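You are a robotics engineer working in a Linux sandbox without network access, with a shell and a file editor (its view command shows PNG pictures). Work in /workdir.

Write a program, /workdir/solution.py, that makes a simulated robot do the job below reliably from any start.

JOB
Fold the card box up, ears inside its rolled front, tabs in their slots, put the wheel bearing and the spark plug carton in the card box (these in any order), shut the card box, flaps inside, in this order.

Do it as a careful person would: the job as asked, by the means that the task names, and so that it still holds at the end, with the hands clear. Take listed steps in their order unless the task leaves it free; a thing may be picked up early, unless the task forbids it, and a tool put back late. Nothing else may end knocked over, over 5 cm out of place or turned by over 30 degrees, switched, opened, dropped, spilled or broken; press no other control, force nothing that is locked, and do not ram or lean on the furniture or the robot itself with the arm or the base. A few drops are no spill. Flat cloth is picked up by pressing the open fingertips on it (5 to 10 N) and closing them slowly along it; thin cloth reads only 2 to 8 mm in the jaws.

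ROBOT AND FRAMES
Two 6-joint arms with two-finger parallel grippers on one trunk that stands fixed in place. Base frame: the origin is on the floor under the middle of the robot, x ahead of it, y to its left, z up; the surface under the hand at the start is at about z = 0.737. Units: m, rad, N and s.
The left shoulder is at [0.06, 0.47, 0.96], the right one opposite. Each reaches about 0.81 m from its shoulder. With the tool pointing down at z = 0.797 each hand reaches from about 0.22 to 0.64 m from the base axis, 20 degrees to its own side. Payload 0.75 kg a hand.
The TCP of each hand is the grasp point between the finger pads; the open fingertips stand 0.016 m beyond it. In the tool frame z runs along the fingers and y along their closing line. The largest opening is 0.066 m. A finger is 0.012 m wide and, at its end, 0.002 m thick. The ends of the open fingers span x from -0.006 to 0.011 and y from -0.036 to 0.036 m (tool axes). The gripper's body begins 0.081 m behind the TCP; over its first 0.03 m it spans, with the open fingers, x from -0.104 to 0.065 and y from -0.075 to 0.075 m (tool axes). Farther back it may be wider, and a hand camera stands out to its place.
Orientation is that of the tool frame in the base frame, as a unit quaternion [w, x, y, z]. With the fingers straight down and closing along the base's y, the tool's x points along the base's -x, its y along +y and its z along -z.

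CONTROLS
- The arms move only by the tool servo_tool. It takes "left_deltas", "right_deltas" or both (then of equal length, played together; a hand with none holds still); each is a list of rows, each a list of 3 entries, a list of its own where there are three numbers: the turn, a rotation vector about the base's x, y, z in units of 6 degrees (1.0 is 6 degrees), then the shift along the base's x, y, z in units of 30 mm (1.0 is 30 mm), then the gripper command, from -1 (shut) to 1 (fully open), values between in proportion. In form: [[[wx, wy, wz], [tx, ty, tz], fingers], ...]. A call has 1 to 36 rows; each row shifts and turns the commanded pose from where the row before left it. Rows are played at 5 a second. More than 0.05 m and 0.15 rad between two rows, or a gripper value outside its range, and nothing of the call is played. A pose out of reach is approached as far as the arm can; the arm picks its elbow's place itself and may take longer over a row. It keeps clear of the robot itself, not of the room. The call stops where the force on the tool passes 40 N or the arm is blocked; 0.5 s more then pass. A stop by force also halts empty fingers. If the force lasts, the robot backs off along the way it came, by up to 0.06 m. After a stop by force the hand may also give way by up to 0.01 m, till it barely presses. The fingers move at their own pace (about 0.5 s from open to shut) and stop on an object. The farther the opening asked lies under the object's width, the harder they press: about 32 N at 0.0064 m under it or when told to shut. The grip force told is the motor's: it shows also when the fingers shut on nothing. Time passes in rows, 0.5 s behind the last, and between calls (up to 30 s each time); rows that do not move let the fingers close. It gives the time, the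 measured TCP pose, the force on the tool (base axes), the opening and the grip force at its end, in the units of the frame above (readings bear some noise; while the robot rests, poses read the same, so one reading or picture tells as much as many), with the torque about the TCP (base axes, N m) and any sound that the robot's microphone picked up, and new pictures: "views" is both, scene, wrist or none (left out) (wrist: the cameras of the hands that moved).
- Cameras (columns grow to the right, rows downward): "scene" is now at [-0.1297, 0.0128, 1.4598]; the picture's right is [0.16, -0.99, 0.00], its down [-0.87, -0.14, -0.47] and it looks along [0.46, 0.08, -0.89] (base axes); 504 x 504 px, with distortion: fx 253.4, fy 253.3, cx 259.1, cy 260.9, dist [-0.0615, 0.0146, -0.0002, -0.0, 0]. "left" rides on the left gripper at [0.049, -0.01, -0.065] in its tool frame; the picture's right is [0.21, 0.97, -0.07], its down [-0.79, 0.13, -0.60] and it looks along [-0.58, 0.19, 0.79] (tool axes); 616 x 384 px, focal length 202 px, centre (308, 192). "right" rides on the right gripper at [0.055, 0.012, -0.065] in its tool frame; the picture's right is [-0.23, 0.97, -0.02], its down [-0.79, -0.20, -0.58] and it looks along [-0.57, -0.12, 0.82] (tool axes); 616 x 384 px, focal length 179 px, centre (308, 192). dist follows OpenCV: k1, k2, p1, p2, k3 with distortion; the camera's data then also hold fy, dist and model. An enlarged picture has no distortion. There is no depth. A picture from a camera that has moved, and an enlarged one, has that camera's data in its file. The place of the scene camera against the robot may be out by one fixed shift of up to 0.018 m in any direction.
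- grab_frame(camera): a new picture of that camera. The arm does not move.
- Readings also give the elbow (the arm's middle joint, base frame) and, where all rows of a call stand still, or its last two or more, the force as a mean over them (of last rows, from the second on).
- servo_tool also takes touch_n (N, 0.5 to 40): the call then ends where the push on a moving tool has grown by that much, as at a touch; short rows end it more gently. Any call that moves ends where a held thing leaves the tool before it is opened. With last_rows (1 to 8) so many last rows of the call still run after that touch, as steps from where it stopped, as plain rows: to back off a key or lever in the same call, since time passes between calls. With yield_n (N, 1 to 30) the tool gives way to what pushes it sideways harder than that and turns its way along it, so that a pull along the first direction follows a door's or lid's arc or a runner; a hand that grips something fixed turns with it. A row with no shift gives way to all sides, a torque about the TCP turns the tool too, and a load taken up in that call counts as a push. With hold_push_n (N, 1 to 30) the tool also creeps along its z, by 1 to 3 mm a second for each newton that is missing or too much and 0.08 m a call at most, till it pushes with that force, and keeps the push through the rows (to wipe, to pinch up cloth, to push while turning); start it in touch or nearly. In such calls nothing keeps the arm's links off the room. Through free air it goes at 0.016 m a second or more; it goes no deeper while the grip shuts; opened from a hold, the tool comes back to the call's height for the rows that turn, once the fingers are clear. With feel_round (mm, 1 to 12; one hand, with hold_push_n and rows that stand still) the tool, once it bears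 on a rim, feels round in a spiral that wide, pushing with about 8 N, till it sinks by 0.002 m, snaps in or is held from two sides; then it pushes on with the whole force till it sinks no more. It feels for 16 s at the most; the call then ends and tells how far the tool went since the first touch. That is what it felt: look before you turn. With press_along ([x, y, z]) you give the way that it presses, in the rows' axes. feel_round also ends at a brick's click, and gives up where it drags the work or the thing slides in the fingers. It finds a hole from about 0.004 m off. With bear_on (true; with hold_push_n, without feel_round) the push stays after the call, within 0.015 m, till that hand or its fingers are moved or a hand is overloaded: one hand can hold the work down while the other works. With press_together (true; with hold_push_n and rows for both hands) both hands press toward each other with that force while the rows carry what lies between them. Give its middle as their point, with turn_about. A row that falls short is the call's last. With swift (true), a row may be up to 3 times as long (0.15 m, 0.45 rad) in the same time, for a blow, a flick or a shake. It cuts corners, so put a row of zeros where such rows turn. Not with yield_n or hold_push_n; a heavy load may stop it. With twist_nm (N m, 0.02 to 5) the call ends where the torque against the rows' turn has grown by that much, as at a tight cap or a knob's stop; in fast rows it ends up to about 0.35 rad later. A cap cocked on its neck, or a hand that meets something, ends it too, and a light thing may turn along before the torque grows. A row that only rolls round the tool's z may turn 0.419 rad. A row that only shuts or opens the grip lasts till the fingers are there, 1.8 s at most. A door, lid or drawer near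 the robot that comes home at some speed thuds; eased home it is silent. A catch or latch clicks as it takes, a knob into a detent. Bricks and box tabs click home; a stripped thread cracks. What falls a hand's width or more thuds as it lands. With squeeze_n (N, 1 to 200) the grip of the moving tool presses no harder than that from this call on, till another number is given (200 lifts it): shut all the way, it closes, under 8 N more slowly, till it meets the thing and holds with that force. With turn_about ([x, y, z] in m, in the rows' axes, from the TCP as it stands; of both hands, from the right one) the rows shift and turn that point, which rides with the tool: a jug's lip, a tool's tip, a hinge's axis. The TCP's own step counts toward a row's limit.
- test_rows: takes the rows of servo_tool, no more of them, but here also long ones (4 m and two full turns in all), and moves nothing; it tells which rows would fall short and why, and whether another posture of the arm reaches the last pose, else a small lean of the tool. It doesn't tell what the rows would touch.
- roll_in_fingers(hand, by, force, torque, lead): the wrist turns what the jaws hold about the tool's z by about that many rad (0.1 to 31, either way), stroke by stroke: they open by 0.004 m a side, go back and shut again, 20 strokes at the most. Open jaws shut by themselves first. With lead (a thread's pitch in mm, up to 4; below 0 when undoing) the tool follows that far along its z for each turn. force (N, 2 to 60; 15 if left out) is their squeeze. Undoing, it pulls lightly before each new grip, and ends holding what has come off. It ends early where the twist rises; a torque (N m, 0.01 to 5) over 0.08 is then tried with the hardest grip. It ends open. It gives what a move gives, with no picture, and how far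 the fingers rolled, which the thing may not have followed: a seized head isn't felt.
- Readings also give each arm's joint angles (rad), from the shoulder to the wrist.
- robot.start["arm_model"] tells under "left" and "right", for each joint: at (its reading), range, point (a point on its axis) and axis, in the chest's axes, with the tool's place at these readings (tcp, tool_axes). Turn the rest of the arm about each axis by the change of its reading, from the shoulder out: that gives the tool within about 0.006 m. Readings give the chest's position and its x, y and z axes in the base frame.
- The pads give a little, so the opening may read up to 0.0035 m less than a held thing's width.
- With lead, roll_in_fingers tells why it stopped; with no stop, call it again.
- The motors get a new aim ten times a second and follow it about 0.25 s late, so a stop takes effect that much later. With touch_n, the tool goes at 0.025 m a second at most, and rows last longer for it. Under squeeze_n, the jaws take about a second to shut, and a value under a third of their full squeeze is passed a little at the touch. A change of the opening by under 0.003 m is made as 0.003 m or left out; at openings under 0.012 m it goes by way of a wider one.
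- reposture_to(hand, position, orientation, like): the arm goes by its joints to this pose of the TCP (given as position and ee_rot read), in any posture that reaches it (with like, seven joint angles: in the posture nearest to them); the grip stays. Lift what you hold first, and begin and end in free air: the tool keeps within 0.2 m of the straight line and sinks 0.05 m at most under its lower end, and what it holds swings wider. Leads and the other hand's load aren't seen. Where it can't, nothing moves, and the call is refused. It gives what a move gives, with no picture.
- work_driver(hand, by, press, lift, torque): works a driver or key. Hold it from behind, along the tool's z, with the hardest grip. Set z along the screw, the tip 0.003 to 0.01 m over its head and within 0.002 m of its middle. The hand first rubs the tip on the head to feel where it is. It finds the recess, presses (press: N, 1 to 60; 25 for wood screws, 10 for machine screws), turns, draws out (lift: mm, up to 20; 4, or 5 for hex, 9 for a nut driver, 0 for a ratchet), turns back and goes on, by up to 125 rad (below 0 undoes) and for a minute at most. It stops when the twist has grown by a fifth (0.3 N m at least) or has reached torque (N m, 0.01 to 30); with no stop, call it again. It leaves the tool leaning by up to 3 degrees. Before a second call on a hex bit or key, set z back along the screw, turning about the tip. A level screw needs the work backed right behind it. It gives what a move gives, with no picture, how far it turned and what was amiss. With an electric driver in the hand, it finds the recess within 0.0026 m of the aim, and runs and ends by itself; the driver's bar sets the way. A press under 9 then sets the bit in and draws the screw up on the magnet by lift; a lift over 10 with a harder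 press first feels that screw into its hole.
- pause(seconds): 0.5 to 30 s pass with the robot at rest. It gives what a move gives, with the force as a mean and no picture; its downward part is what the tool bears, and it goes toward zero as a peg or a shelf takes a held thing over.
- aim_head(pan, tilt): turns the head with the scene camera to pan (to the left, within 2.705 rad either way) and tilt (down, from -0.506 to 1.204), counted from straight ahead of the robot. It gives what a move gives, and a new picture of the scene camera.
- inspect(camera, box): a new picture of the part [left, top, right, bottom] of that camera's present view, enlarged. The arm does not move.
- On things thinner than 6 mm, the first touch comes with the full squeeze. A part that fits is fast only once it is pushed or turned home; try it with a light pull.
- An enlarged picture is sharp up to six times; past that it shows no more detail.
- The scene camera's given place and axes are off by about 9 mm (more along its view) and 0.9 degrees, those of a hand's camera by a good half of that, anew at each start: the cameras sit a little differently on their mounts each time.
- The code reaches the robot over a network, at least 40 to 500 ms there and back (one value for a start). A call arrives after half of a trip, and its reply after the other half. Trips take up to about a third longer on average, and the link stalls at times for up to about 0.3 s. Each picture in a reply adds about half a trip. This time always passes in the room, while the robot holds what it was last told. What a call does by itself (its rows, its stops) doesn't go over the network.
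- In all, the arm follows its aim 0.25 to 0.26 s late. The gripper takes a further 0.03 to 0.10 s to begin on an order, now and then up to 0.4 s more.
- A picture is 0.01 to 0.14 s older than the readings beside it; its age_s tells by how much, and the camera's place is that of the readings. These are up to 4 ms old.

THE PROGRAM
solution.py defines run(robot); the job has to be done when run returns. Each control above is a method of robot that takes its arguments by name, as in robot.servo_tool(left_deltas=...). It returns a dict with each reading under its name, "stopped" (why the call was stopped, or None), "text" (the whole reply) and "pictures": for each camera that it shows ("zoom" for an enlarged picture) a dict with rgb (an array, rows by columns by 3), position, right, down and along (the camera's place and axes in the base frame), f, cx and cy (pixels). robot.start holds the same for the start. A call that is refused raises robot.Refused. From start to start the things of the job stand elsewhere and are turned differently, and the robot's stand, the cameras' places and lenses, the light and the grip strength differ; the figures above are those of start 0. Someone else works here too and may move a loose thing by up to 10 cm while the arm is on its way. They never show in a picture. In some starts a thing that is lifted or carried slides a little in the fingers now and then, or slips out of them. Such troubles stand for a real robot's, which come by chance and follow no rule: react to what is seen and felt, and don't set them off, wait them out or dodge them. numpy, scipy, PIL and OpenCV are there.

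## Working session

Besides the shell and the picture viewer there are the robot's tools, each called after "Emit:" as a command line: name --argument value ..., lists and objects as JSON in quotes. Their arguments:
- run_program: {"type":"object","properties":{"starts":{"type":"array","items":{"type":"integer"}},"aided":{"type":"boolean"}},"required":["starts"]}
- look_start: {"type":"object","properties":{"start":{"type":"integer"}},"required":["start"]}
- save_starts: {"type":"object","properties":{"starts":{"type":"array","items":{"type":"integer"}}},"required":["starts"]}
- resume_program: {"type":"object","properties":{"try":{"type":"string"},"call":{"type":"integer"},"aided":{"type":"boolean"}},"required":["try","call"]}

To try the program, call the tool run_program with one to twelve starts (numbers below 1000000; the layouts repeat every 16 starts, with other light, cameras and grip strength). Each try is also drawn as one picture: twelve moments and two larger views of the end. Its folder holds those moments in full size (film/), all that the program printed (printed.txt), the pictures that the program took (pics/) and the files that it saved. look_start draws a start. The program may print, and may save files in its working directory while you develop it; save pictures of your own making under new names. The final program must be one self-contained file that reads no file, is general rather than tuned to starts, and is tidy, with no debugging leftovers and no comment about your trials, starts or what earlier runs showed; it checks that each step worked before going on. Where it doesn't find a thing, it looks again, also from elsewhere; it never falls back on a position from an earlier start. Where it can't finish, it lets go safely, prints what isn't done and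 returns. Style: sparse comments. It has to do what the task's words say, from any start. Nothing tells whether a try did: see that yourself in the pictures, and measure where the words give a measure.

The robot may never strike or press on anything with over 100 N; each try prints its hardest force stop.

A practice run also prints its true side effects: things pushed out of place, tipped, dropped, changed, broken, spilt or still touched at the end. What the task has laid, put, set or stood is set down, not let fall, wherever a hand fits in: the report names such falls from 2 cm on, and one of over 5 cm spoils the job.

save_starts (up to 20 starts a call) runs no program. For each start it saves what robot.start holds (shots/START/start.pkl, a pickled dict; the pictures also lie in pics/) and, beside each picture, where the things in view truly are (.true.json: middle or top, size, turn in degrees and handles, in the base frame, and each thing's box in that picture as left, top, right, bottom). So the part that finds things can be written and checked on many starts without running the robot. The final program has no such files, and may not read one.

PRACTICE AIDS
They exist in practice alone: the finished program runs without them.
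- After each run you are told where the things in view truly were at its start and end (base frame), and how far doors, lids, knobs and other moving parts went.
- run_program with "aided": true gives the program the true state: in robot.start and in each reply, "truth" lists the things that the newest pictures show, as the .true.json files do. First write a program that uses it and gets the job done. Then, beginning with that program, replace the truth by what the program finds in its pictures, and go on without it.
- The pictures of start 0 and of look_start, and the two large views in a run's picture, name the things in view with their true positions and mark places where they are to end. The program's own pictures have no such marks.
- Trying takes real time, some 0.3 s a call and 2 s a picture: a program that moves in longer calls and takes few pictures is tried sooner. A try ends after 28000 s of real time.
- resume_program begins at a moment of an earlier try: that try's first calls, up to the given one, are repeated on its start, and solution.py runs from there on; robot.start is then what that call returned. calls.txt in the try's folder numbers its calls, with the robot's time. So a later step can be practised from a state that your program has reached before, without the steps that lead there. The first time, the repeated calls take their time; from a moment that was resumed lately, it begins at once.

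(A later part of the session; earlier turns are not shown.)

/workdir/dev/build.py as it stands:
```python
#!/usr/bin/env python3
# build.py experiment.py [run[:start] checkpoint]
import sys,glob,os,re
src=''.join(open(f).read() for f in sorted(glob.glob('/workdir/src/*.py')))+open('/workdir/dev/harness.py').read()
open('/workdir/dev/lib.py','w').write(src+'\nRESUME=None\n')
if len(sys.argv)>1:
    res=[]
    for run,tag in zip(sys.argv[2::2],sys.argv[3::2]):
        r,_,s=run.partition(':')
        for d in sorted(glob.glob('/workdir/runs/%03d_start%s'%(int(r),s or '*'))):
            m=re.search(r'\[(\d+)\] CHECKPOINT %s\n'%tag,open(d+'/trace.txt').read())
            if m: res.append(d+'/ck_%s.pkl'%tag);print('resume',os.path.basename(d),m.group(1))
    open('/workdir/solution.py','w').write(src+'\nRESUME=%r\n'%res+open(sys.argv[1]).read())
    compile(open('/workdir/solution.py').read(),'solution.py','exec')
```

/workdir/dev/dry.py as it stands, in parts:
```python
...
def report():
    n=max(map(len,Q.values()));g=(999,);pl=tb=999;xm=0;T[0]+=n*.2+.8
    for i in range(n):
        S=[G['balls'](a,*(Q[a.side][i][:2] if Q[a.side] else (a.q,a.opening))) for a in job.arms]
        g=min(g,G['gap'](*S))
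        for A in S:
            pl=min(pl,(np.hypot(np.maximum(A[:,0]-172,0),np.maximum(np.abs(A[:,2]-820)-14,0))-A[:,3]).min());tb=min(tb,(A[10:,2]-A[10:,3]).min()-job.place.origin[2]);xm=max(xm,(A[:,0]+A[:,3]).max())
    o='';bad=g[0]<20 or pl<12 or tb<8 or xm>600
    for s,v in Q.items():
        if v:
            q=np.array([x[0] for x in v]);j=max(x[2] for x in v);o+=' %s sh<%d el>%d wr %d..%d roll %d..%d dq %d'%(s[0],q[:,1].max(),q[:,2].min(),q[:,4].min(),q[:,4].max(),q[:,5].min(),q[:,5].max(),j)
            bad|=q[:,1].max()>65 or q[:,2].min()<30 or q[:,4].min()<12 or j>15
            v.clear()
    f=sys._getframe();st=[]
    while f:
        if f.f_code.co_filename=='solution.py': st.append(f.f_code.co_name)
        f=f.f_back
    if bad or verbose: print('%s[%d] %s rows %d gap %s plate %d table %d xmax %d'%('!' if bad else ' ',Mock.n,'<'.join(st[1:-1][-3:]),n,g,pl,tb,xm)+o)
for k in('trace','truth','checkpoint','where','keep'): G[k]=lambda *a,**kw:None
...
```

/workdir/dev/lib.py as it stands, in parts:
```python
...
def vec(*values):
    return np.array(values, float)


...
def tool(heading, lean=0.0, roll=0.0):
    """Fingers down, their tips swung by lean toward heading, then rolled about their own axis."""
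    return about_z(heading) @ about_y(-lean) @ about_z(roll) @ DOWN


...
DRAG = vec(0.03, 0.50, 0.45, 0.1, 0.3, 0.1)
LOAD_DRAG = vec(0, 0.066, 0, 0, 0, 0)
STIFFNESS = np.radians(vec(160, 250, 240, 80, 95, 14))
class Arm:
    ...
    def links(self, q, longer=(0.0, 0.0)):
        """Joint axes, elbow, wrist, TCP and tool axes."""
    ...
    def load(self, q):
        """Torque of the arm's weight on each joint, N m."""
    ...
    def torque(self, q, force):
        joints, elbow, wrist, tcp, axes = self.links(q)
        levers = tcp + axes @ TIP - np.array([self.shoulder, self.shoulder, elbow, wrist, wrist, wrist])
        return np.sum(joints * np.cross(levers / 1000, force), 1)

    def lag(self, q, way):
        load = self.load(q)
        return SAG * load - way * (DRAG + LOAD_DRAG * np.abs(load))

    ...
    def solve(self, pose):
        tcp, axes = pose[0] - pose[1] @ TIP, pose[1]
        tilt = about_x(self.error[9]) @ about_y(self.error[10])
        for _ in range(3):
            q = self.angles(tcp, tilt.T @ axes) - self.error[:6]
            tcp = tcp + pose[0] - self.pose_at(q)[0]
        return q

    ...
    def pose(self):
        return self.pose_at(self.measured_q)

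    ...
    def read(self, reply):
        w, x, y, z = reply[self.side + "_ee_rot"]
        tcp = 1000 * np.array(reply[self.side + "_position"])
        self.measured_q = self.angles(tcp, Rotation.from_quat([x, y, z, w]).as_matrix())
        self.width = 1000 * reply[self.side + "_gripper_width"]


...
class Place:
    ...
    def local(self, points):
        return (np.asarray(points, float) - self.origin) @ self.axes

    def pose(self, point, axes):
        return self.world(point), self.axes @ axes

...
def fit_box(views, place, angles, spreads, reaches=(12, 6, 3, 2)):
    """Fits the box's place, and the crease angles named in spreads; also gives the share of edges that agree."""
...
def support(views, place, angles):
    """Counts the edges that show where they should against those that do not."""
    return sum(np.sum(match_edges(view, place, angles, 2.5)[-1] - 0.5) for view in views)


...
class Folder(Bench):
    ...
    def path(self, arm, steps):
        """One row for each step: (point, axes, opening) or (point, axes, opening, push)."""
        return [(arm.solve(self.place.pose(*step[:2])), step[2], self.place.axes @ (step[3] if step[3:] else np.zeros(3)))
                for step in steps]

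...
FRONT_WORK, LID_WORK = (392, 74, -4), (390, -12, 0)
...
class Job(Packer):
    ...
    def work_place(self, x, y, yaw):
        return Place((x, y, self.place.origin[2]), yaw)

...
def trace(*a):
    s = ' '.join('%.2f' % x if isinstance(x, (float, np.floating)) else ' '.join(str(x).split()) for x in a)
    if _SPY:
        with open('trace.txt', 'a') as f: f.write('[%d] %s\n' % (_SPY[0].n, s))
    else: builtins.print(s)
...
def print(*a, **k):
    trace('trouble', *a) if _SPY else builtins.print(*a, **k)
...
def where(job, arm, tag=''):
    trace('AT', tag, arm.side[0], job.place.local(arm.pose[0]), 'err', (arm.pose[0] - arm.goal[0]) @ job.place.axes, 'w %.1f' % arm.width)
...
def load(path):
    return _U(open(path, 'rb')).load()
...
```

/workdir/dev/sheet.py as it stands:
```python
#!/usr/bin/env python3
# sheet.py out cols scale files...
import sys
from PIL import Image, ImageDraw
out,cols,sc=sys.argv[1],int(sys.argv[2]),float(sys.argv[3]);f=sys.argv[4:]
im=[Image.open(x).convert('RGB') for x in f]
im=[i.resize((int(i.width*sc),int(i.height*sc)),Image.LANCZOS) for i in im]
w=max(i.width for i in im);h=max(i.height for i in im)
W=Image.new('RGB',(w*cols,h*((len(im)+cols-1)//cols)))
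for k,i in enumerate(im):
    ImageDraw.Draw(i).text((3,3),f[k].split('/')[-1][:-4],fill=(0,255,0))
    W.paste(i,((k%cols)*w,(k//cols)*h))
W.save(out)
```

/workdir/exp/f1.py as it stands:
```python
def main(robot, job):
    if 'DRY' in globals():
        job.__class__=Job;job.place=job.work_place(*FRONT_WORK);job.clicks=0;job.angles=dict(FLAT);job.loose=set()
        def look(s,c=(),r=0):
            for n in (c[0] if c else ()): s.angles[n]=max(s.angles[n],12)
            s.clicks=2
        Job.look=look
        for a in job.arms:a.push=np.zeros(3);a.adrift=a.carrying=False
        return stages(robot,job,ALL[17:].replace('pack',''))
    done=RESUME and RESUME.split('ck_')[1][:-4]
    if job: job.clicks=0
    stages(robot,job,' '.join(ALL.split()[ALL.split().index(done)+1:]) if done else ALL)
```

```bash
cd /workdir && ./s
```

```text
== 051_start2 04_17:36 grip[27] fS=4 [115]SEEN 0.60 4.8 -0.3 -0.2 fS-10; fS=12 fS=86 nS=14 nS=85 fFE=93 nFE=89 WT=13 FW=34 [297]TEXT 'heard: click click'; [298]note clicks 2 0 4; [307]SEEN 0.79 1.2 0.2 -0.2 WT-16; nBE=97 fBE=95 nW=13 fW=10 FL=14 nW=17 [437]trouble Bending a crease again: the wall is not in the jaws.; nW=17 [449]trouble Bending a crease again: the wall is not in the jaws.; nW=17 [461]trouble Bending a crease again: the wall is not in the jaws.; nW=17 [473]trouble Bending a crease again: the wall is not in the jaws.; nW=17 [480]EXC 'main' 1812 'stages' 1780 'lid_flaps' 1582 'bend' 1412 Failed'a crease does not stay bent';
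== 051_start3 04_17:36 fS=9 fS=87 nS=14 nS=85 fFE=93 nFE=89 [237]SEEN 0.82 0.9 -0.2 0.3 WT+7; WT=15 FW=39 [261]TEXT 'heard: click click'; [262]note clicks 2 0 4; [271]SEEN 0.79 0.7 0.3 0.5 WT-16; nBE=95 fBE=94 nW=13 fW=14 FL=15 [380]TEXT 'right hand out of reach approached as far as the arm can: row 5 row 5: joint 2 at its end 1 is at the shoulder; short by 0.007 m and 0.017 rad'; [380]trouble Bending a crease again: a move was cut short: out of reach.; nW=12 nW=91 fW=95 FL=52 BW=13 BW=43 grip[481] grip[495] LID=96
== 051_start4 04_17:36 grip[28] fS=10 fS=87 nS=13 nS=85 fFE=93 nFE=87 [251]SEEN 0.86 0.4 -0.3 0.1 WT+6; WT=10 FW=37 [275]TEXT 'heard: click click'; [276]note clicks 2 0 4; [285]SEEN 0.80 1.8 -0.3 0.5 WT-17; [301]SEEN 0.78 2.7 0. 0.5; [313]SEEN 0.81 1.4 -0.5 0.3 nBE+5; nBE=99 fBE=95 nW=15 fW=16 FL=15 nW=91 fW=98 FL=53 BW=11 BW=42 grip[471] grip[485] [518]SEEN 0.41 3. -1.4 -0.2 LID+50 FL+35 BW+31; LID=100
== 051_start5 04_17:36 grip[27] fS=10 fS=86 nS=14 nS=85 fFE=93 nFE=88 [264]SEEN 0.88 0.9 -0.2 0.3 WT+7; WT=12 [281]SEEN 0.78 1.8 0.1 0.3 WT+9; FW=38 [292]TEXT 'heard: click click'; [293]note clicks 2 0 8; [302]SEEN 0.78 1.6 0.1 0.5 WT-15; nBE=95 fBE=96 [349]SEEN 0.60 2.9 0.1 0.8; nW=15 fW=15 FL=15 [412]SEEN 0.68 2.7 1. 0.5; [425]SEEN 0.67 2.3 0.9 0.3 nW-5; nW=92 [436]SEEN 0.70 2.7 0.8 0.3; fW=98 FL=55 [453]SEEN 0.63 2.6 0.5 0.3; BW=10 [481]SEEN 0.58 2.7 0.1 0.3; BW=42 [483]SEEN 0.56 2.7 0. 0.4; grip[491] grip[505] [512]SEEN 0.58 2.9 0.6 0.7; [520]SEEN 0.57 2.7 0.3 0.3; [523]SEEN 0.67 2.6 0.7 0.2; LID=93
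```

```bash
cd /workdir && V=1 ./t 51 2 395 452 | cut -c1-150; ./t 51 4 490 | cut -c1-150; ./t 51 3 365 392 | cut -c1-150;  ./t 51 3 505 | cut -c1-150; ./t 51 5 515 | cut -c1-150; python3 dev/sheet.py v/a.png 3 1.0 $(ls runs/051_start4/pics/*zoom.png | sort -V | tail -3)
```

```text
== 051_start2 04_17:36
397 tilted 385 31 881 2 34 LID=4 FL=31
411 look 385 -9 746 3 0 nS=90 LID=0 FL=14
411 bent FL 14
416 AT hold r  0.7 142.3 5.8 err 0.7 0.3 1.8 w 33.7
417 look 384 -10 746 3 0
421 AT under l -84.3 212.9 6.1 err  1.5 -1.2 0.9 w 60.6
424 over 163.4 391 -19 746 -9 0 nW=15
428 look 391 -18 746 -8 0 nW=18
428 bent nW 17
437 trouble Bending a crease again: the wall is not in the jaws.
444 bent nW 17
449 trouble Bending a crease again: the wall is not in the jaws.
== 051_start4 04_17:36
493 item carton scene 435.4 -15.1 -1.8 -0.7
495 item bearing scene 375.6 -15.5 0.3 0. 
495 CHECKPOINT pack
502 look 398 -18 750 -4 0 BW=91 LID=62
505 flap in BW=87 LID=69 FL=92
506 flap down 399 -17 750 -5 0 nBE=89 fBE=89 LID=78 FL=81
518 look 398 -18 750 -5 0 BW=50 LID=50 FL=52
518 SEEN 0.41  3. -1.4 -0.2 LID+50 FL+35 BW+31
518 bent LID 100
518 CHECKPOINT shut
518 end
== 051_start3 04_17:36
375 look 396 -3 737 -1 0 LID=0 FL=14
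375 bent FL 15
380 TEXT 'right hand out of reach approached as far as the arm can: row 5 row 5: joint 2 at its end 1 is at the shoulder; short by 0.007 m and 0.017 r
380 trouble Bending a crease again: a move was cut short: out of reach.
389 look 385 -25 737 1 0
389 bent nW 12
== 051_start3 04_17:36
505 item bearing scene 372. -13.  0.3 -0.8
505 CHECKPOINT pack
509 look 400 -14 737 -1 0
512 look BW=91 LID=60
515 flap in BW=85 LID=71 FL=98
516 flap down 402 -10 737 -1 0 nBE=89 fBE=89 LID=83 FL=92
528 look 401 -13 737 -1 0 BW=87 LID=93 FL=86
528 bent LID 96
528 CHECKPOINT shut
528 end
== 051_start5 04_17:36
516 item bearing scene 364.3 -19.6  0. -0.1
516 CHECKPOINT pack
520 look 385 -13 747 3 0
520 SEEN 0.57 2.7 0.3 0.3
523 look BW=91 LID=60
523 SEEN 0.67 2.6 0.7 0.2
526 flap in BW=87 LID=68 FL=106
527 flap down fBE=91 LID=80
539 look 385 -14 747 3 0 LID=93 FL=87
539 bent LID 93
539 CHECKPOINT shut
539 end
```

View /workdir/v/a.png

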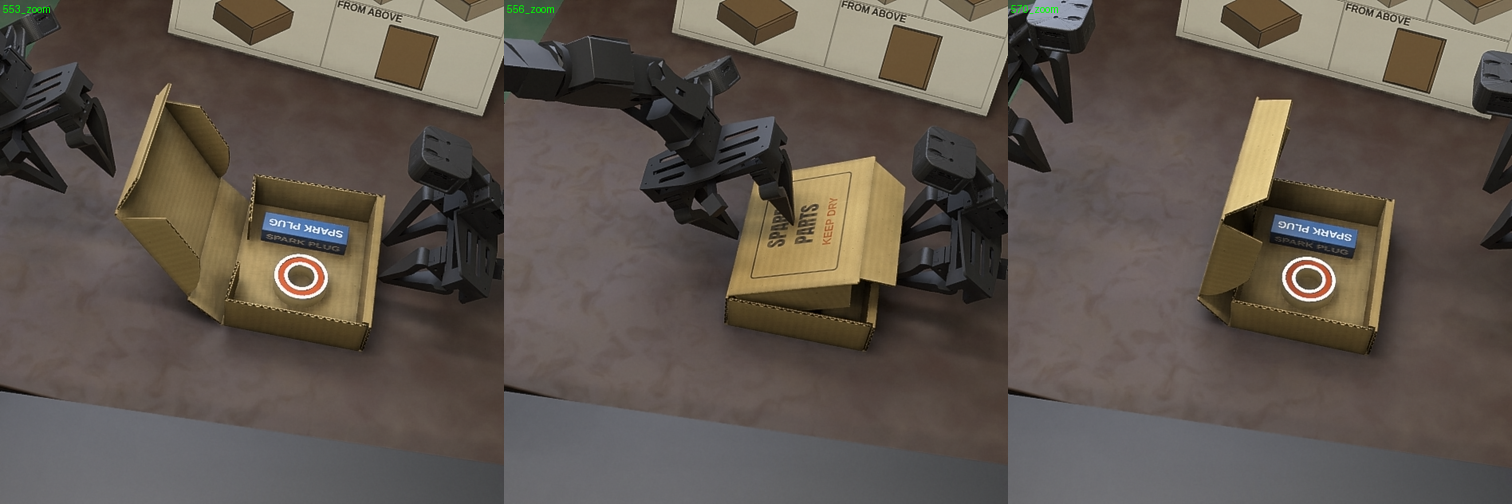

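```bash
cd /workdir && cat > /tmp/q.py <<'E'
import sys; sys.path.insert(0,'/workdir/dev')
from lib import *
log=pickle.load(open('/workdir/runs/051_start2/log.pkl','rb'))
print([(n,round(r['right_gripper_width']*1000,1),round(r['right_finger_force'])) for n,name,kw,r in log if name=='servo_tool' and 'right_deltas' in kw and len(kw['right_deltas'])==3 and kw['right_deltas'][0][2]==-1 and n>280])
for f in ('051_start4/k518','051_start3/k528','051_start5/k539'):
    (views,(place,angles),choices,loose,new),t=load('/workdir/runs/%s_look.pkl'%f)
    sp=dict.fromkeys(loose,3.0)
    p,a,s=fit_box(views[:1],place,angles,sp)
    print(len(views),s,new.local(p.origin),p.yaw-new.yaw,new.local(place.origin))
    for pl in (p,place):
        S=sorted([(support(views,pl,{**a,**c}),support(views[:1],pl,{**a,**c}),list(c.values())) for c in choices])[::-1][:4]
        print(S)
E
python3 /tmp/q.py | sed 's/np.float64//g'; python3 dev/build.py exp/f1.py 47:0 position; sed -i "s/'<'.join(st\[1:-1\]\[-3:\])/'<'.join([x for x in st[1:-2] if x not in('bend','move','trail','go')][-3:])/" dev/dry.py; python3 dev/dry.py -v | grep -E "sh<(5[89]|6)" | cut -c1-150
```

```text
[(296, 9.0, 5), (312, 8.5, 20), (321, 8.5, 19), (369, 8.6, 20), (396, 2.1, 20), (437, 0.0, 16), (439, 0.0, 16), (449, 0.0, 16), (451, 0.0, 16), (461, 0.0, 16), (463, 0.0, 16), (473, 0.0, 16), (475, 0.0, 16)]
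3 0.41317365269461076 [2.7 0.1 0. ] 0.07328204879335676 [2.2 0.  0. ]
[((-15.5), (-35.5), [88.0, 92.0, 87.0]), ((-101.0), (-19.0), [50, 52, 62]), ((-116.0), (-29.0), [50, 59, 62]), ((-119.5), (-60.0), [50, 45, 62])]
[((2.5), (-2.5), [88.0, 92.0, 87.0]), ((-68.0), (-6.0), [50, 52, 62]), ((-80.5), (-48.5), [50, 45, 62]), ((-90.5), (-20.0), [50, 59, 62])]
3 0.6387096774193548 [1.  0.3 0. ] 0.0934683944976814 [ 0.3 -0.3  0. ]
[((150.0), (109.0), [88.0, 92.0, 87.0]), ((-65.0), (-3.0), [90, 66, 62]), ((-73.5), (25.0), [90, 45, 62]), ((-75.0), (-6.5), [90, 52, 62])]
[((139.5), (115.0), [88.0, 92.0, 87.0]), ((-51.5), (5.5), [90, 52, 62]), ((-58.0), (0.5), [90, 66, 62]), ((-81.5), (3.0), [90, 59, 62])]
3 0.6470588235294118 [3.  0.3 0. ] -0.041158698707583596 [2.9 1.1 0. ]
[((160.5), (61.5), [88.0, 92.0, 87.0]), ((-81.0), (3.0), [90, 66, 62]), ((-83.0), (2.0), [90, 17, 62]), ((-104.0), (-3.5), [90, 38, 62])]
[((130.0), (58.0), [88.0, 92.0, 87.0]), ((-99.0), (-11.5), [90, 66, 62]), ((-128.0), (-17.0), [90, 73, 62]), ((-135.0), (-8.0), [90, 38, 62])]
resume 047_start0 92
 [94] pry<<lambda><sides rows 9 gap (231, 17, 17) plate 207 table 38 xmax 535 r sh<58 el>59 wr 27..32 roll -35..-31 dq 1
 [95] pry<<lambda><sides rows 4 gap (247, 17, 17) plate 202 table 26 xmax 535 r sh<59 el>58 wr 26..27 roll -36..-35 dq 0
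 [96] pry<<lambda><sides rows 5 gap (251, 17, 17) plate 202 table 26 xmax 535 r sh<59 el>58 wr 26..26 roll -36..-36 dq 0
 [104] pry<<lambda><sides rows 8 gap (74, 3, 14) plate 65 table 27 xmax 535 r sh<59 el>58 wr 26..26 roll -36..-35 dq 0
![115] fold<fold<sides rows 7 gap (105, 17, 10) plate 103 table 26 xmax 602 l sh<62 el>42 wr 77..84 roll -66..-64 dq 1
![116] fold<fold<sides rows 13 gap (96, 17, 10) plate 103 table 26 xmax 602 l sh<63 el>44 wr 74..77 roll -67..-66 dq 1
 [117] fold<fold<sides rows 30 gap (50, 17, 17) plate 103 table 26 xmax 593 l sh<60 el>49 wr 66..74 roll -67..-66 dq 1
 [173] fold_ear<fold<front_ears rows 36 gap (43, 17, 17) plate 177 table 24 xmax 558 r sh<58 el>53 wr 28..47 roll -63..-51 dq 2
 [174] fold_ear<fold<front_ears rows 25 gap (43, 17, 17) plate 177 table 24 xmax 540 r sh<58 el>53 wr 47..47 roll -51..-51 dq 0
 [175] fold_ear<fold<front_ears rows 6 gap (32, 17, 17) plate 177 table 24 xmax 536 r sh<58 el>53 wr 45..47 roll -51..-51 dq 0
 [365] hold_lid<fold_wing<lid_flaps rows 9 gap (67, 17, 17) plate 133 table 42 xmax 480 r sh<63 el>48 wr 38..43 roll -44..-40 dq 1
 [366] hold_lid<fold_wing<lid_flaps rows 4 gap (101, 17, 17) plate 132 table 30 xmax 480 r sh<64 el>48 wr 37..37 roll -44..-44 dq 0
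 [367] hold_lid<fold_wing<lid_flaps rows 5 gap (107, 17, 17) plate 132 table 30 xmax 480 r sh<64 el>48 wr 37..37 roll -44..-44 dq 0
 [400] hover<stand_by<lid_flaps rows 8 gap (104, 17, 17) plate 132 table 30 xmax 480 r sh<64 el>48 wr 37..37 roll -44..-44 dq 0
 [401] hover<stand_by<lid_flaps rows 7 gap (56, 17, 17) plate 135 table 53 xmax 480 r sh<61 el>45 wr 38..50 roll -43..-36 dq 2
```

```bash
cd /workdir && cat > /tmp/q.py <<'E'
import sys; sys.path.insert(0,'/workdir/dev')
from lib import *
log=pickle.load(open('/workdir/runs/051_start2/log.pkl','rb'))
for n,name,kw,r in log:
    if name=='servo_tool' and (429<=n<=440 or 367<=n<=369):
        T={x['name']:x for x in r.get('truth') or []}; b=T.get('card box')
        print(n,[(k[0],len(v),v[-1][2]) if k.endswith('deltas') else (k,v) for k,v in kw.items()],np.array(r['right_position'])*1000,r['right_ee_rot'],r['right_gripper_width'],r['right_finger_force'], b and (np.array(b['centre'])*1000,b['yaw']))
E
python3 /tmp/q.py | sed 's/array//g'
```

```text
367 [('r', 1, -0.09090909090909094)] [376.7 -79.5 850.3] [0.131, 0.007, 0.991, 0.011] 0.0306 0.1 (([382.,  -9., 746.]), 1.0)
368 [('r', 9, -0.09090909090909094)] [383.7 -79.6 778.3] [0.132, 0.006, 0.991, 0.01] 0.0306 0.0 (([382.,  -9., 746.]), 1.0)
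369 [('r', 3, -1.0)] [384.  -79.2 778.4] [0.133, 0.006, 0.991, 0.01] 0.0086 19.9 (([382.,  -9., 746.]), 1.0)
429 [('r', 8, 0.030303030303030276)] [397.9 153.5 834.7] [0.275, -0.636, 0.677, 0.248] 0.0341 0.1 (([391., -18., 746.]), -8.0)
430 [('r', 5, 0.030303030303030276)] [399.8 156.2 915.8] [0.282, -0.635, 0.673, 0.252] 0.0341 0.1 (([391., -18., 746.]), -8.0)
431 [('r', 3, 0.030303030303030276)] [399.6 155.7 994.4] [0.302, -0.633, 0.665, 0.257] 0.0341 0.1 (([391., -18., 746.]), -8.0)
432 [('r', 12, 1.0)] [ 401.9 -141.9  961.1] [0.231, -0.618, 0.732, 0.173] 0.066 0.1 (([391., -18., 746.]), -8.0)
433 [('l', 3, -0.25636363636363635)] [ 401.  -143.   960.8] [0.23, -0.617, 0.732, 0.173] 0.066 0.0 (([391., -18., 746.]), -8.0)
434 [('l', 29, 1.0)] [ 401.  -143.   960.8] [0.23, -0.617, 0.732, 0.173] 0.066 0.0 (([391., -18., 746.]), -8.0)
435 [('r', 15, -0.09090909090909094)] [392.2 -58.2 915.8] [0.189, 0.081, 0.978, -0.038] 0.03 0.0 (([391., -18., 746.]), -8.0)
436 [('r', 9, -0.09090909090909094)] [399.4 -56.1 845.8] [0.192, 0.081, 0.977, -0.038] 0.03 0.1 (([391., -18., 746.]), -8.0)
437 [('r', 3, -1.0)] [400.9 -54.7 845.8] [0.193, 0.081, 0.977, -0.033] 0.0 16.2 (([391., -18., 746.]), -8.0)
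438 [('r', 4, -1.0)] [401.7 -56.8 914.4] [0.191, 0.08, 0.978, -0.04] 0.0 16.2 (([391., -18., 746.]), -8.0)
439 [('r', 3, -1.0)] [401.9 -57.5 959.9] [0.191, 0.08, 0.978, -0.04] 0.0 16.1 (([391., -18., 746.]), -8.0)
440 [('r', 15, 1.0)] [ 401.5 -143.8  961.3] [0.231, -0.617, 0.733, 0.17] 0.066 0.0 (([391., -18., 746.]), -8.0)
```

```bash
cd /workdir && cat > /tmp/q.py <<'E'
import sys; sys.path.insert(0,'/workdir/dev')
from lib import *
log=pickle.load(open('/workdir/runs/051_start2/log.pkl','rb'))
for n,name,kw,r in log:
    if name=='servo_tool' and (412<=n<=429):
        print(n,[(k[0],len(v),np.sum([x[1] for x in v],0)*30) if k.endswith('deltas') else (k,v) for k,v in kw.items()],np.array(r['right_position'])*1000,r['right_wrist_force'],np.degrees(r['right_joint angles'][1]),r['stopped'])
        if n==416: print(r['text'][:300])
E
python3 /tmp/q.py | sed 's/array//g'
```

```text
412 [('r', 11, ([-24.2, 290.2, -37.1]))] [380.  123.9 850.8] [-12.4, -17.8, 1.5] 55.17583567109828 None
414 [('r', 9, ([  0.5,   1.6, -69.1]))] [380.4 126.4 783. ] [-11.6, -17.5, 5.1] 61.879441874128915 None
415 [('r', 4, ([  0.1,   0.2, -12. ]))] [380.7 127.4 771.6] [-5.4, -8.5, 4.2] 63.42642792098213 None
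416 [('r', 5, ([-17.9, -27.2, -61.5]))] [379.4 126.  769.5] [18.3, 28.3, 21.3] 63.1972448029298 None
clock: 993.1
left_position: [0.3866, 0.2641, 0.8941]
left_ee_rot: [0.141, 0.667, 0.709, -0.181]
left_wrist_force: [-9.1, 4.0, -0.2]
left_moment: [-0.04, -0.27, 0.16]
left_gripper_width: 0.066
left_finger_force: 0.1
left_joint angles: [0.337, 0.171, 0.0, 2.012, 0.574, 0.925, -1.518]
left_elbow: [0.16
418 [('l', 28, ([-106.8,  -16.9,  -44.4]))] [379.9 125.9 769.9] [-0.7, -1.7, 2.2] 63.1972448029298 None
419 [('l', 2, ([ -1.1, -36.3,  -5.6]))] [379.9 126.  769.9] [-1.1, -2.1, 2.0] 63.1972448029298 None
420 [('l', 7, ([ -1.4,   4.8, -74.2]))] [379.9 126.  769.9] [-0.8, -1.1, 1.1] 63.1972448029298 None
421 [('l', 13, ([18.5, -3.9, -6.2]))] [380.5 125.7 770. ] [-0.6, -0.5, 2.4] 63.1972448029298 None
422 [('l', 32, ([36.2,  2.8, 11.4]))] [381.5 126.2 771.7] [-1.9, -1.9, 0.9] 63.082653243903636 None
423 [('l', 5, ([-3.6,  5.4, -8. ]))] [381.5 126.2 771.7] [-0.6, -2.0, 0.1] 63.082653243903636 None
424 [('l', 36, ([0., 0., 0.]))] [381.5 126.2 771.7] [-1.8, -3.0, 0.7] 63.082653243903636 None
425 [('l', 8, ([-21.8,  -6.2,  32.4]))] [381.5 126.2 771.7] [-1.2, -2.2, -0.5] 63.082653243903636 None
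426 [('l', 3, ([ 1.5, -4.6, 56.6]))] [381.5 126.2 771.7] [-1.3, -2.4, 0.7] 63.082653243903636 None
427 [('l', 4, ([16.8, 89.2, -6.7]))] [381.5 126.2 771.7] [-0.8, -3.1, -0.2] 63.082653243903636 None
429 [('r', 8, ([18.6, 28.9, 91.8]))] [397.9 153.5 834.7] [-1.9, -2.7, -6.4] 62.624287007798976 None
```

```bash
cd /workdir && cat > dev/forces.py <<'E'
import sys,glob,pickle,re,numpy as np
for d in sorted(sum([glob.glob('/workdir/runs/%03d_start*'%int(a)) for a in sys.argv[1:]],[])):
    log=pickle.load(open(d+'/log.pkl','rb'))
    bent=[(int(a),b) for a,b in re.findall(r'\[(\d+)\] bent (\w+)',open(d+'/trace.txt').read())]+[(9999,'end')]
    M={}
    for n,name,kw,r in log:
        if name=='servo_tool':
            for s in ('left','right'):
                f=np.linalg.norm(r[s+'_wrist_force']); k=next(b for b in bent if b[0]>=n)+(s[0],)
                if f>29: M[k]=max(M.get(k,(0,0)),(round(f),n))
    print(d[-11:],' '.join('%s%s:%d@%d'%(k[1],k[2],*v) for k,v in M.items()))
E
python3 dev/forces.py 48 51
```

```text
048_start11 nSr:31@172 fFEl:30@197 nFEl:35@208 FWl:31@254 nBEl:30@271 nWl:29@329 nWr:40@388 fWr:36@401 FLr:35@415
/048_start2 fSr:29@94 fSr:29@126 nSr:30@173 fFEl:31@196 nFEl:32@217 FWl:31@263 nBEl:31@268 nWl:29@332 nWl:30@362
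/048_start7 fSr:37@105 fSr:29@139 nSr:31@187 WTr:29@250 nBEl:29@298 nWl:29@351 nWr:38@410
/051_start2 fSr:33@116 fSr:29@143 nSr:31@187 fFEl:32@220 nFEl:33@243 FWl:32@285 nBEl:32@296 nWl:30@355 fWl:30@376 FLl:31@392 nWr:40@416
/051_start3 fSr:33@79 nFEl:30@207 FWl:29@252 nBEl:29@265 nWl:29@319 FLl:32@362 nWr:36@380
/051_start4 fSr:34@97 fFEl:30@197 nFEl:31@217 FWl:31@266 nBEl:31@270 nWl:31@333 FLl:34@376 nWr:39@394 fWr:31@415 FLr:30@424 LIDr:31@506
/051_start5 fSr:38@112 nSr:31@178 nFEl:31@228 FWl:29@279 nBEl:30@291 nBEr:30@291 FLl:30@393 nWr:39@411 fWr:30@434 FLr:30@446
```

```bash
cd /workdir && cat > /tmp/q.py <<'E'
import sys; sys.path.insert(0,'/workdir/dev')
from lib import *
for run,a,b in (('051_start4',393,406),('051_start5',111,118)):
  log=pickle.load(open('/workdir/runs/%s/log.pkl'%run,'rb'))
  for n,name,kw,r in log:
    if name=='servo_tool' and (a<=n<=b or n in (415,424) and a>300):
        T={x['name']:x for x in r.get('truth') or []}; bx=T.get('card box')
        print(n,r['clock'],np.array(r['right_position'])*1000,r['right_wrist_force'],bx and (np.array(bx['centre'][:2])*1000,bx['yaw']))
E
python3 /tmp/q.py | sed 's/array//g'
```

```text
393 811.9 [402.2 123.7 772.9] [-10.1, -15.2, 5.1] (([396., -11.]), -2.0)
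394 813.6 [401.7 122.1 770.3] [18.1, 26.1, 22.1] (([395., -12.]), -2.0)
396 820.0 [401.6 122.1 770.2] [16.7, 24.2, 21.8] (([395., -12.]), -2.0)
397 821.1 [401.6 122.  770.2] [16.5, 25.1, 22.2] (([395., -12.]), -2.0)
398 823.1 [401.6 122.  770.2] [16.6, 24.2, 23.0] (([395., -12.]), -2.0)
399 826.3 [401.7 121.9 770.1] [16.3, 22.7, 22.5] (([395., -12.]), -2.0)
400 833.4 [403.3 120.7 770.3] [9.5, 14.0, 24.2] (([395., -14.]), -3.0)
401 835.0 [403.3 120.7 770.3] [9.7, 12.9, 24.2] (([395., -14.]), -3.0)
402 842.8 [403.3 120.7 770.3] [9.2, 13.0, 24.7] (([395., -14.]), -3.0)
403 845.5 [403.3 120.6 770.3] [9.5, 13.0, 25.6] (([395., -14.]), -3.0)
404 846.8 [403.3 120.6 770.3] [8.8, 12.6, 24.3] (([395., -14.]), -3.0)
405 848.2 [403.3 120.6 770.3] [9.5, 12.4, 25.6] (([395., -14.]), -3.0)
415 878.8 [402.7 120.3 770.2] [10.6, 11.9, 26.3] (([395., -14.]), -2.0)
424 902.1 [402.7 120.2 770.2] [10.1, 13.0, 25.0] (([395., -14.]), -2.0)
111 261.1 [495.6  50.2 774.2] [13.1, 14.7, 22.3] (([395.,  75.]), -2.0)
112 262.3 [495.5  50.3 774.3] [21.3, 21.4, 23.0] (([395.,  75.]), -2.0)
113 263.7 [495.5  50.2 774.3] [21.2, 20.8, 22.0] (([395.,  75.]), -2.0)
114 266.1 [494.2  49.6 778.2] [8.1, 7.6, -7.6] (([394.,  75.]), -2.0)
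115 267.9 [492.1  51.5 855.2] [-1.3, 0.2, -6.5] (([394.,  75.]), -2.0)
116 269.3 [491.7  51.7 856.1] [-0.9, -1.0, -6.5] (([394.,  75.]), -2.0)
117 272.5 [491.7  51.7 856.2] [-1.8, -0.9, -5.7] (([394.,  75.]), -2.0)
118 273.8 [490.4  50.6 899.4] [0.1, -0.5, -6.6] (([394.,  75.]), -2.0)
```

```bash
cd /workdir && cat > /tmp/q.py <<'E'
import sys; sys.path.insert(0,'/workdir/dev')
from lib import *
n,job=load('/workdir/runs/051_start4/ck_position.pkl')
L,R=job.arms
for tag,work,arm,x,y,lean,skew,F in (('pry',FRONT_WORK,R,95,-10,38,20,22),('tipS',FRONT_WORK,R,-95,-20,38,0,22),('fS',FRONT_WORK,R,-30,-50,38,0,22),('nS',FRONT_WORK,R,30,-50,38,0,22),('fFE',FRONT_WORK,L,29,50,38,0,22),('nFE',FRONT_WORK,L,-29,50,38,0,22),('WT',FRONT_WORK,R,0,-131,38,0,22),('FW',FRONT_WORK,L,25,45,38,0,22),('tipW',LID_WORK,L,90,200,38,0,18),('tipF',LID_WORK,L,0,266,38,0,22),('lid',LID_WORK,R,0,142,36,5,22),('lid',LID_WORK,R,0,140,40,12,22)):
    p=job.work_place(*work); ax=tool((90-skew)*arm.sign,lean)
    q=arm.solve(p.pose(vec(x,y,4),ax)); way=np.sign(q-arm.solve(p.pose(vec(x,y,16),ax)))
    t=arm.torque(q,vec(0,0,-F)); old=np.where(abs(t)>.3,np.sign(t),way)
    joints,e,w,tcp,axes=arm.links(q); J=np.hstack([np.cross(joints,(tcp-np.array([arm.shoulder]*2+[e,w,w,w]))/1000),joints])
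    o=[]
    for el in (old[2],0,way[2]):
        ww=old.copy();ww[2]=el
        f=np.linalg.solve(J,t+ww*(DRAG+LOAD_DRAG*abs(arm.load(q)))*STIFFNESS)[:3]; o+=[f.round(),round(np.linalg.norm(f))]
    print(tag,q[1].round(1),(q-arm.lag(q,old)+t/STIFFNESS)[1].round(1),*o)
E
python3 /tmp/q.py
```

```text
pry 58.8 61.8 [  7.   7. -32.] 34 [ 17.  18. -33.] 42 [ 28.  29. -34.] 53
tipS 43.2 45.9 [  3.   3. -33.] 33 [  8.  12. -33.] 36 [ 13.  20. -34.] 41
fS 44.1 46.7 [  1.   3. -34.] 34 [  8.  10. -34.] 37 [ 14.  18. -35.] 42
nS 49.5 52.2 [  5.   3. -32.] 33 [ 12.  11. -33.] 37 [ 20.  19. -34.] 44
fFE 39.5 41.8 [  1.  -1. -34.] 34 [  9.  -6. -35.] 36 [ 16. -10. -36.] 40
nFE 33.8 35.9 [  0.  -1. -35.] 35 [  7.  -5. -35.] 36 [ 14.  -9. -36.] 40
WT 38.5 40.9 [  1.   1. -34.] 34 [  8.   7. -35.] 36 [ 14.  13. -35.] 40
FW 39.4 41.6 [  1.  -1. -34.] 34 [  9.  -6. -35.] 36 [ 16. -10. -36.] 40
tipW 41.3 43.1 [  1.  -1. -30.] 30 [ 10.  -4. -31.] 33 [ 19.  -7. -31.] 37
tipF 29.8 31.6 [ -0.  -0. -35.] 35 [  7.  -2. -36.] 37 [ 14.  -4. -37.] 40
lid 63.3 66.3 [  8.  10. -32.] 35 [ 19.  26. -33.] 46 [ 30.  42. -34.] 62
lid 59.5 62.5 [  6.   8. -32.] 34 [ 14.  21. -33.] 42 [ 23.  34. -35.] 54
```

```bash
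cd /workdir && cat > /tmp/q.py <<'E'
import sys; sys.path.insert(0,'/workdir/dev')
from lib import *
n,job=load('/workdir/runs/051_start4/ck_position.pkl')
L,R=job.arms
log=pickle.load(open('/workdir/runs/051_start4/log.pkl','rb'))
prev=None
for n,name,kw,r in log:
    if name!='servo_tool': continue
    for arm in (L,R):
        v=kw.get(arm.side+'_deltas')
        if v and len(v)==5 and sum(x[1][2] for x in v)*30<-22 and abs(r[arm.side+'_position'][2]-prev[arm.side+'_position'][2])<.006 and n>80:
            arm.read(prev);q0=arm.measured_q;arm.read(r);q=arm.measured_q
            joints,e,w,tcp,axes=arm.links(q); J=np.hstack([np.cross(joints,(tcp-np.array([arm.shoulder]*2+[e,w,w,w]))/1000),joints])
            tq=lambda r:-J@np.r_[r[arm.side+'_wrist_force'],r[arm.side+'_moment']]
            t=arm.torque(q,vec(0,0,-22));fr=(DRAG+LOAD_DRAG*abs(arm.load(q)))*STIFFNESS
            print(n,arm.side[0],q[1].round(),np.array(r[arm.side+'_wrist_force']),'before',tq(prev)[[1,2,4]],'after',tq(r)[[1,2,4]],'need',t[[1,2,4]],'fr',fr[[1,2,4]],'dq',(10*(q-q0))[[1,2,4]])
    prev=r
E
python3 /tmp/q.py | tr -s ' '
```

```text
92 r 58.0 [16.5 16.6 22.2] before [ 0.6 -2.8 -2.4] after [19.7 15.9 6.2] need [14.9 8.6 2.2] fr [5.9 1.9 0.5] dq [-3. 9.9 -7.6]
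114 r 44.0 [ 9.2 12.6 20. ] before [ 1.2 -1.8 -1.3] after [14.4 12.1 1.5] need [12.6 7.1 0.1] fr [5.3 1.9 0.5] dq [ 1.6 -0.2 -1.6]
139 r 42.0 [ 8.2 13.7 20. ] before [ 1.4 -1.3 -1.1] after [14.5 12.5 1.9] need [12.5 7.1 0.2] fr [5.2 1.9 0.5] dq [ 0.8 3.9 -5.3]
163 r 49.0 [ 9. 10.6 22. ] before [ 0.4 -2.8 -2. ] after [16.3 12.6 2.8] need [13.2 7.3 0.3] fr [5.5 1.9 0.5] dq [ 0.6 3.7 -2.7]
188 l 40.0 [ 7.4 -6. 26.9] before [ 2. -2.2 -2.1] after [14.9 10.3 -0.9] need [11.1 5.9 -1. ] fr [5.1 1.9 0.5] dq [ 1.1 2.6 -3.3]
210 l 34.0 [ 5.7 -1.1 30. ] before [ 2.7 -2. -1.8] after [14.3 8.9 -1.8] need [10.1 5.4 -1.4] fr [4.8 1.9 0.5] dq [ 0.6 -0.5 -1.7]
232 r 38.0 [ 9. 10.9 22.8] before [ 1.4 -1.8 -1.5] after [14.4 11.8 -0. ] need [11.3 6.2 -0.9] fr [5. 1.9 0.5] dq [ 0.2 2.8 -6.1]
256 l 39.0 [11.8 -8.8 26. ] before [ 1.9 -2.3 -2.1] after [15.5 12.2 -0.1] need [11.1 5.9 -1. ] fr [5. 1.9 0.5] dq [ 1.4 0.6 -0.2]
352 l 42.0 [13. -3.8 23.5] before [ 1.9 -1.6 -2. ] after [14.2 10.9 0.7] need [11.1 5.7 -1. ] fr [5.1 1.9 0.5] dq [-0.4 5.3 -6.7]
394 r 64.0 [18.1 26.1 22.1] before [-0.3 -3.2 -2.9] after [21.4 17.3 7.4] need [15.1 8.6 2. ] fr [6. 1.9 0.5] dq [-2.6 10.3 -7.9]
```

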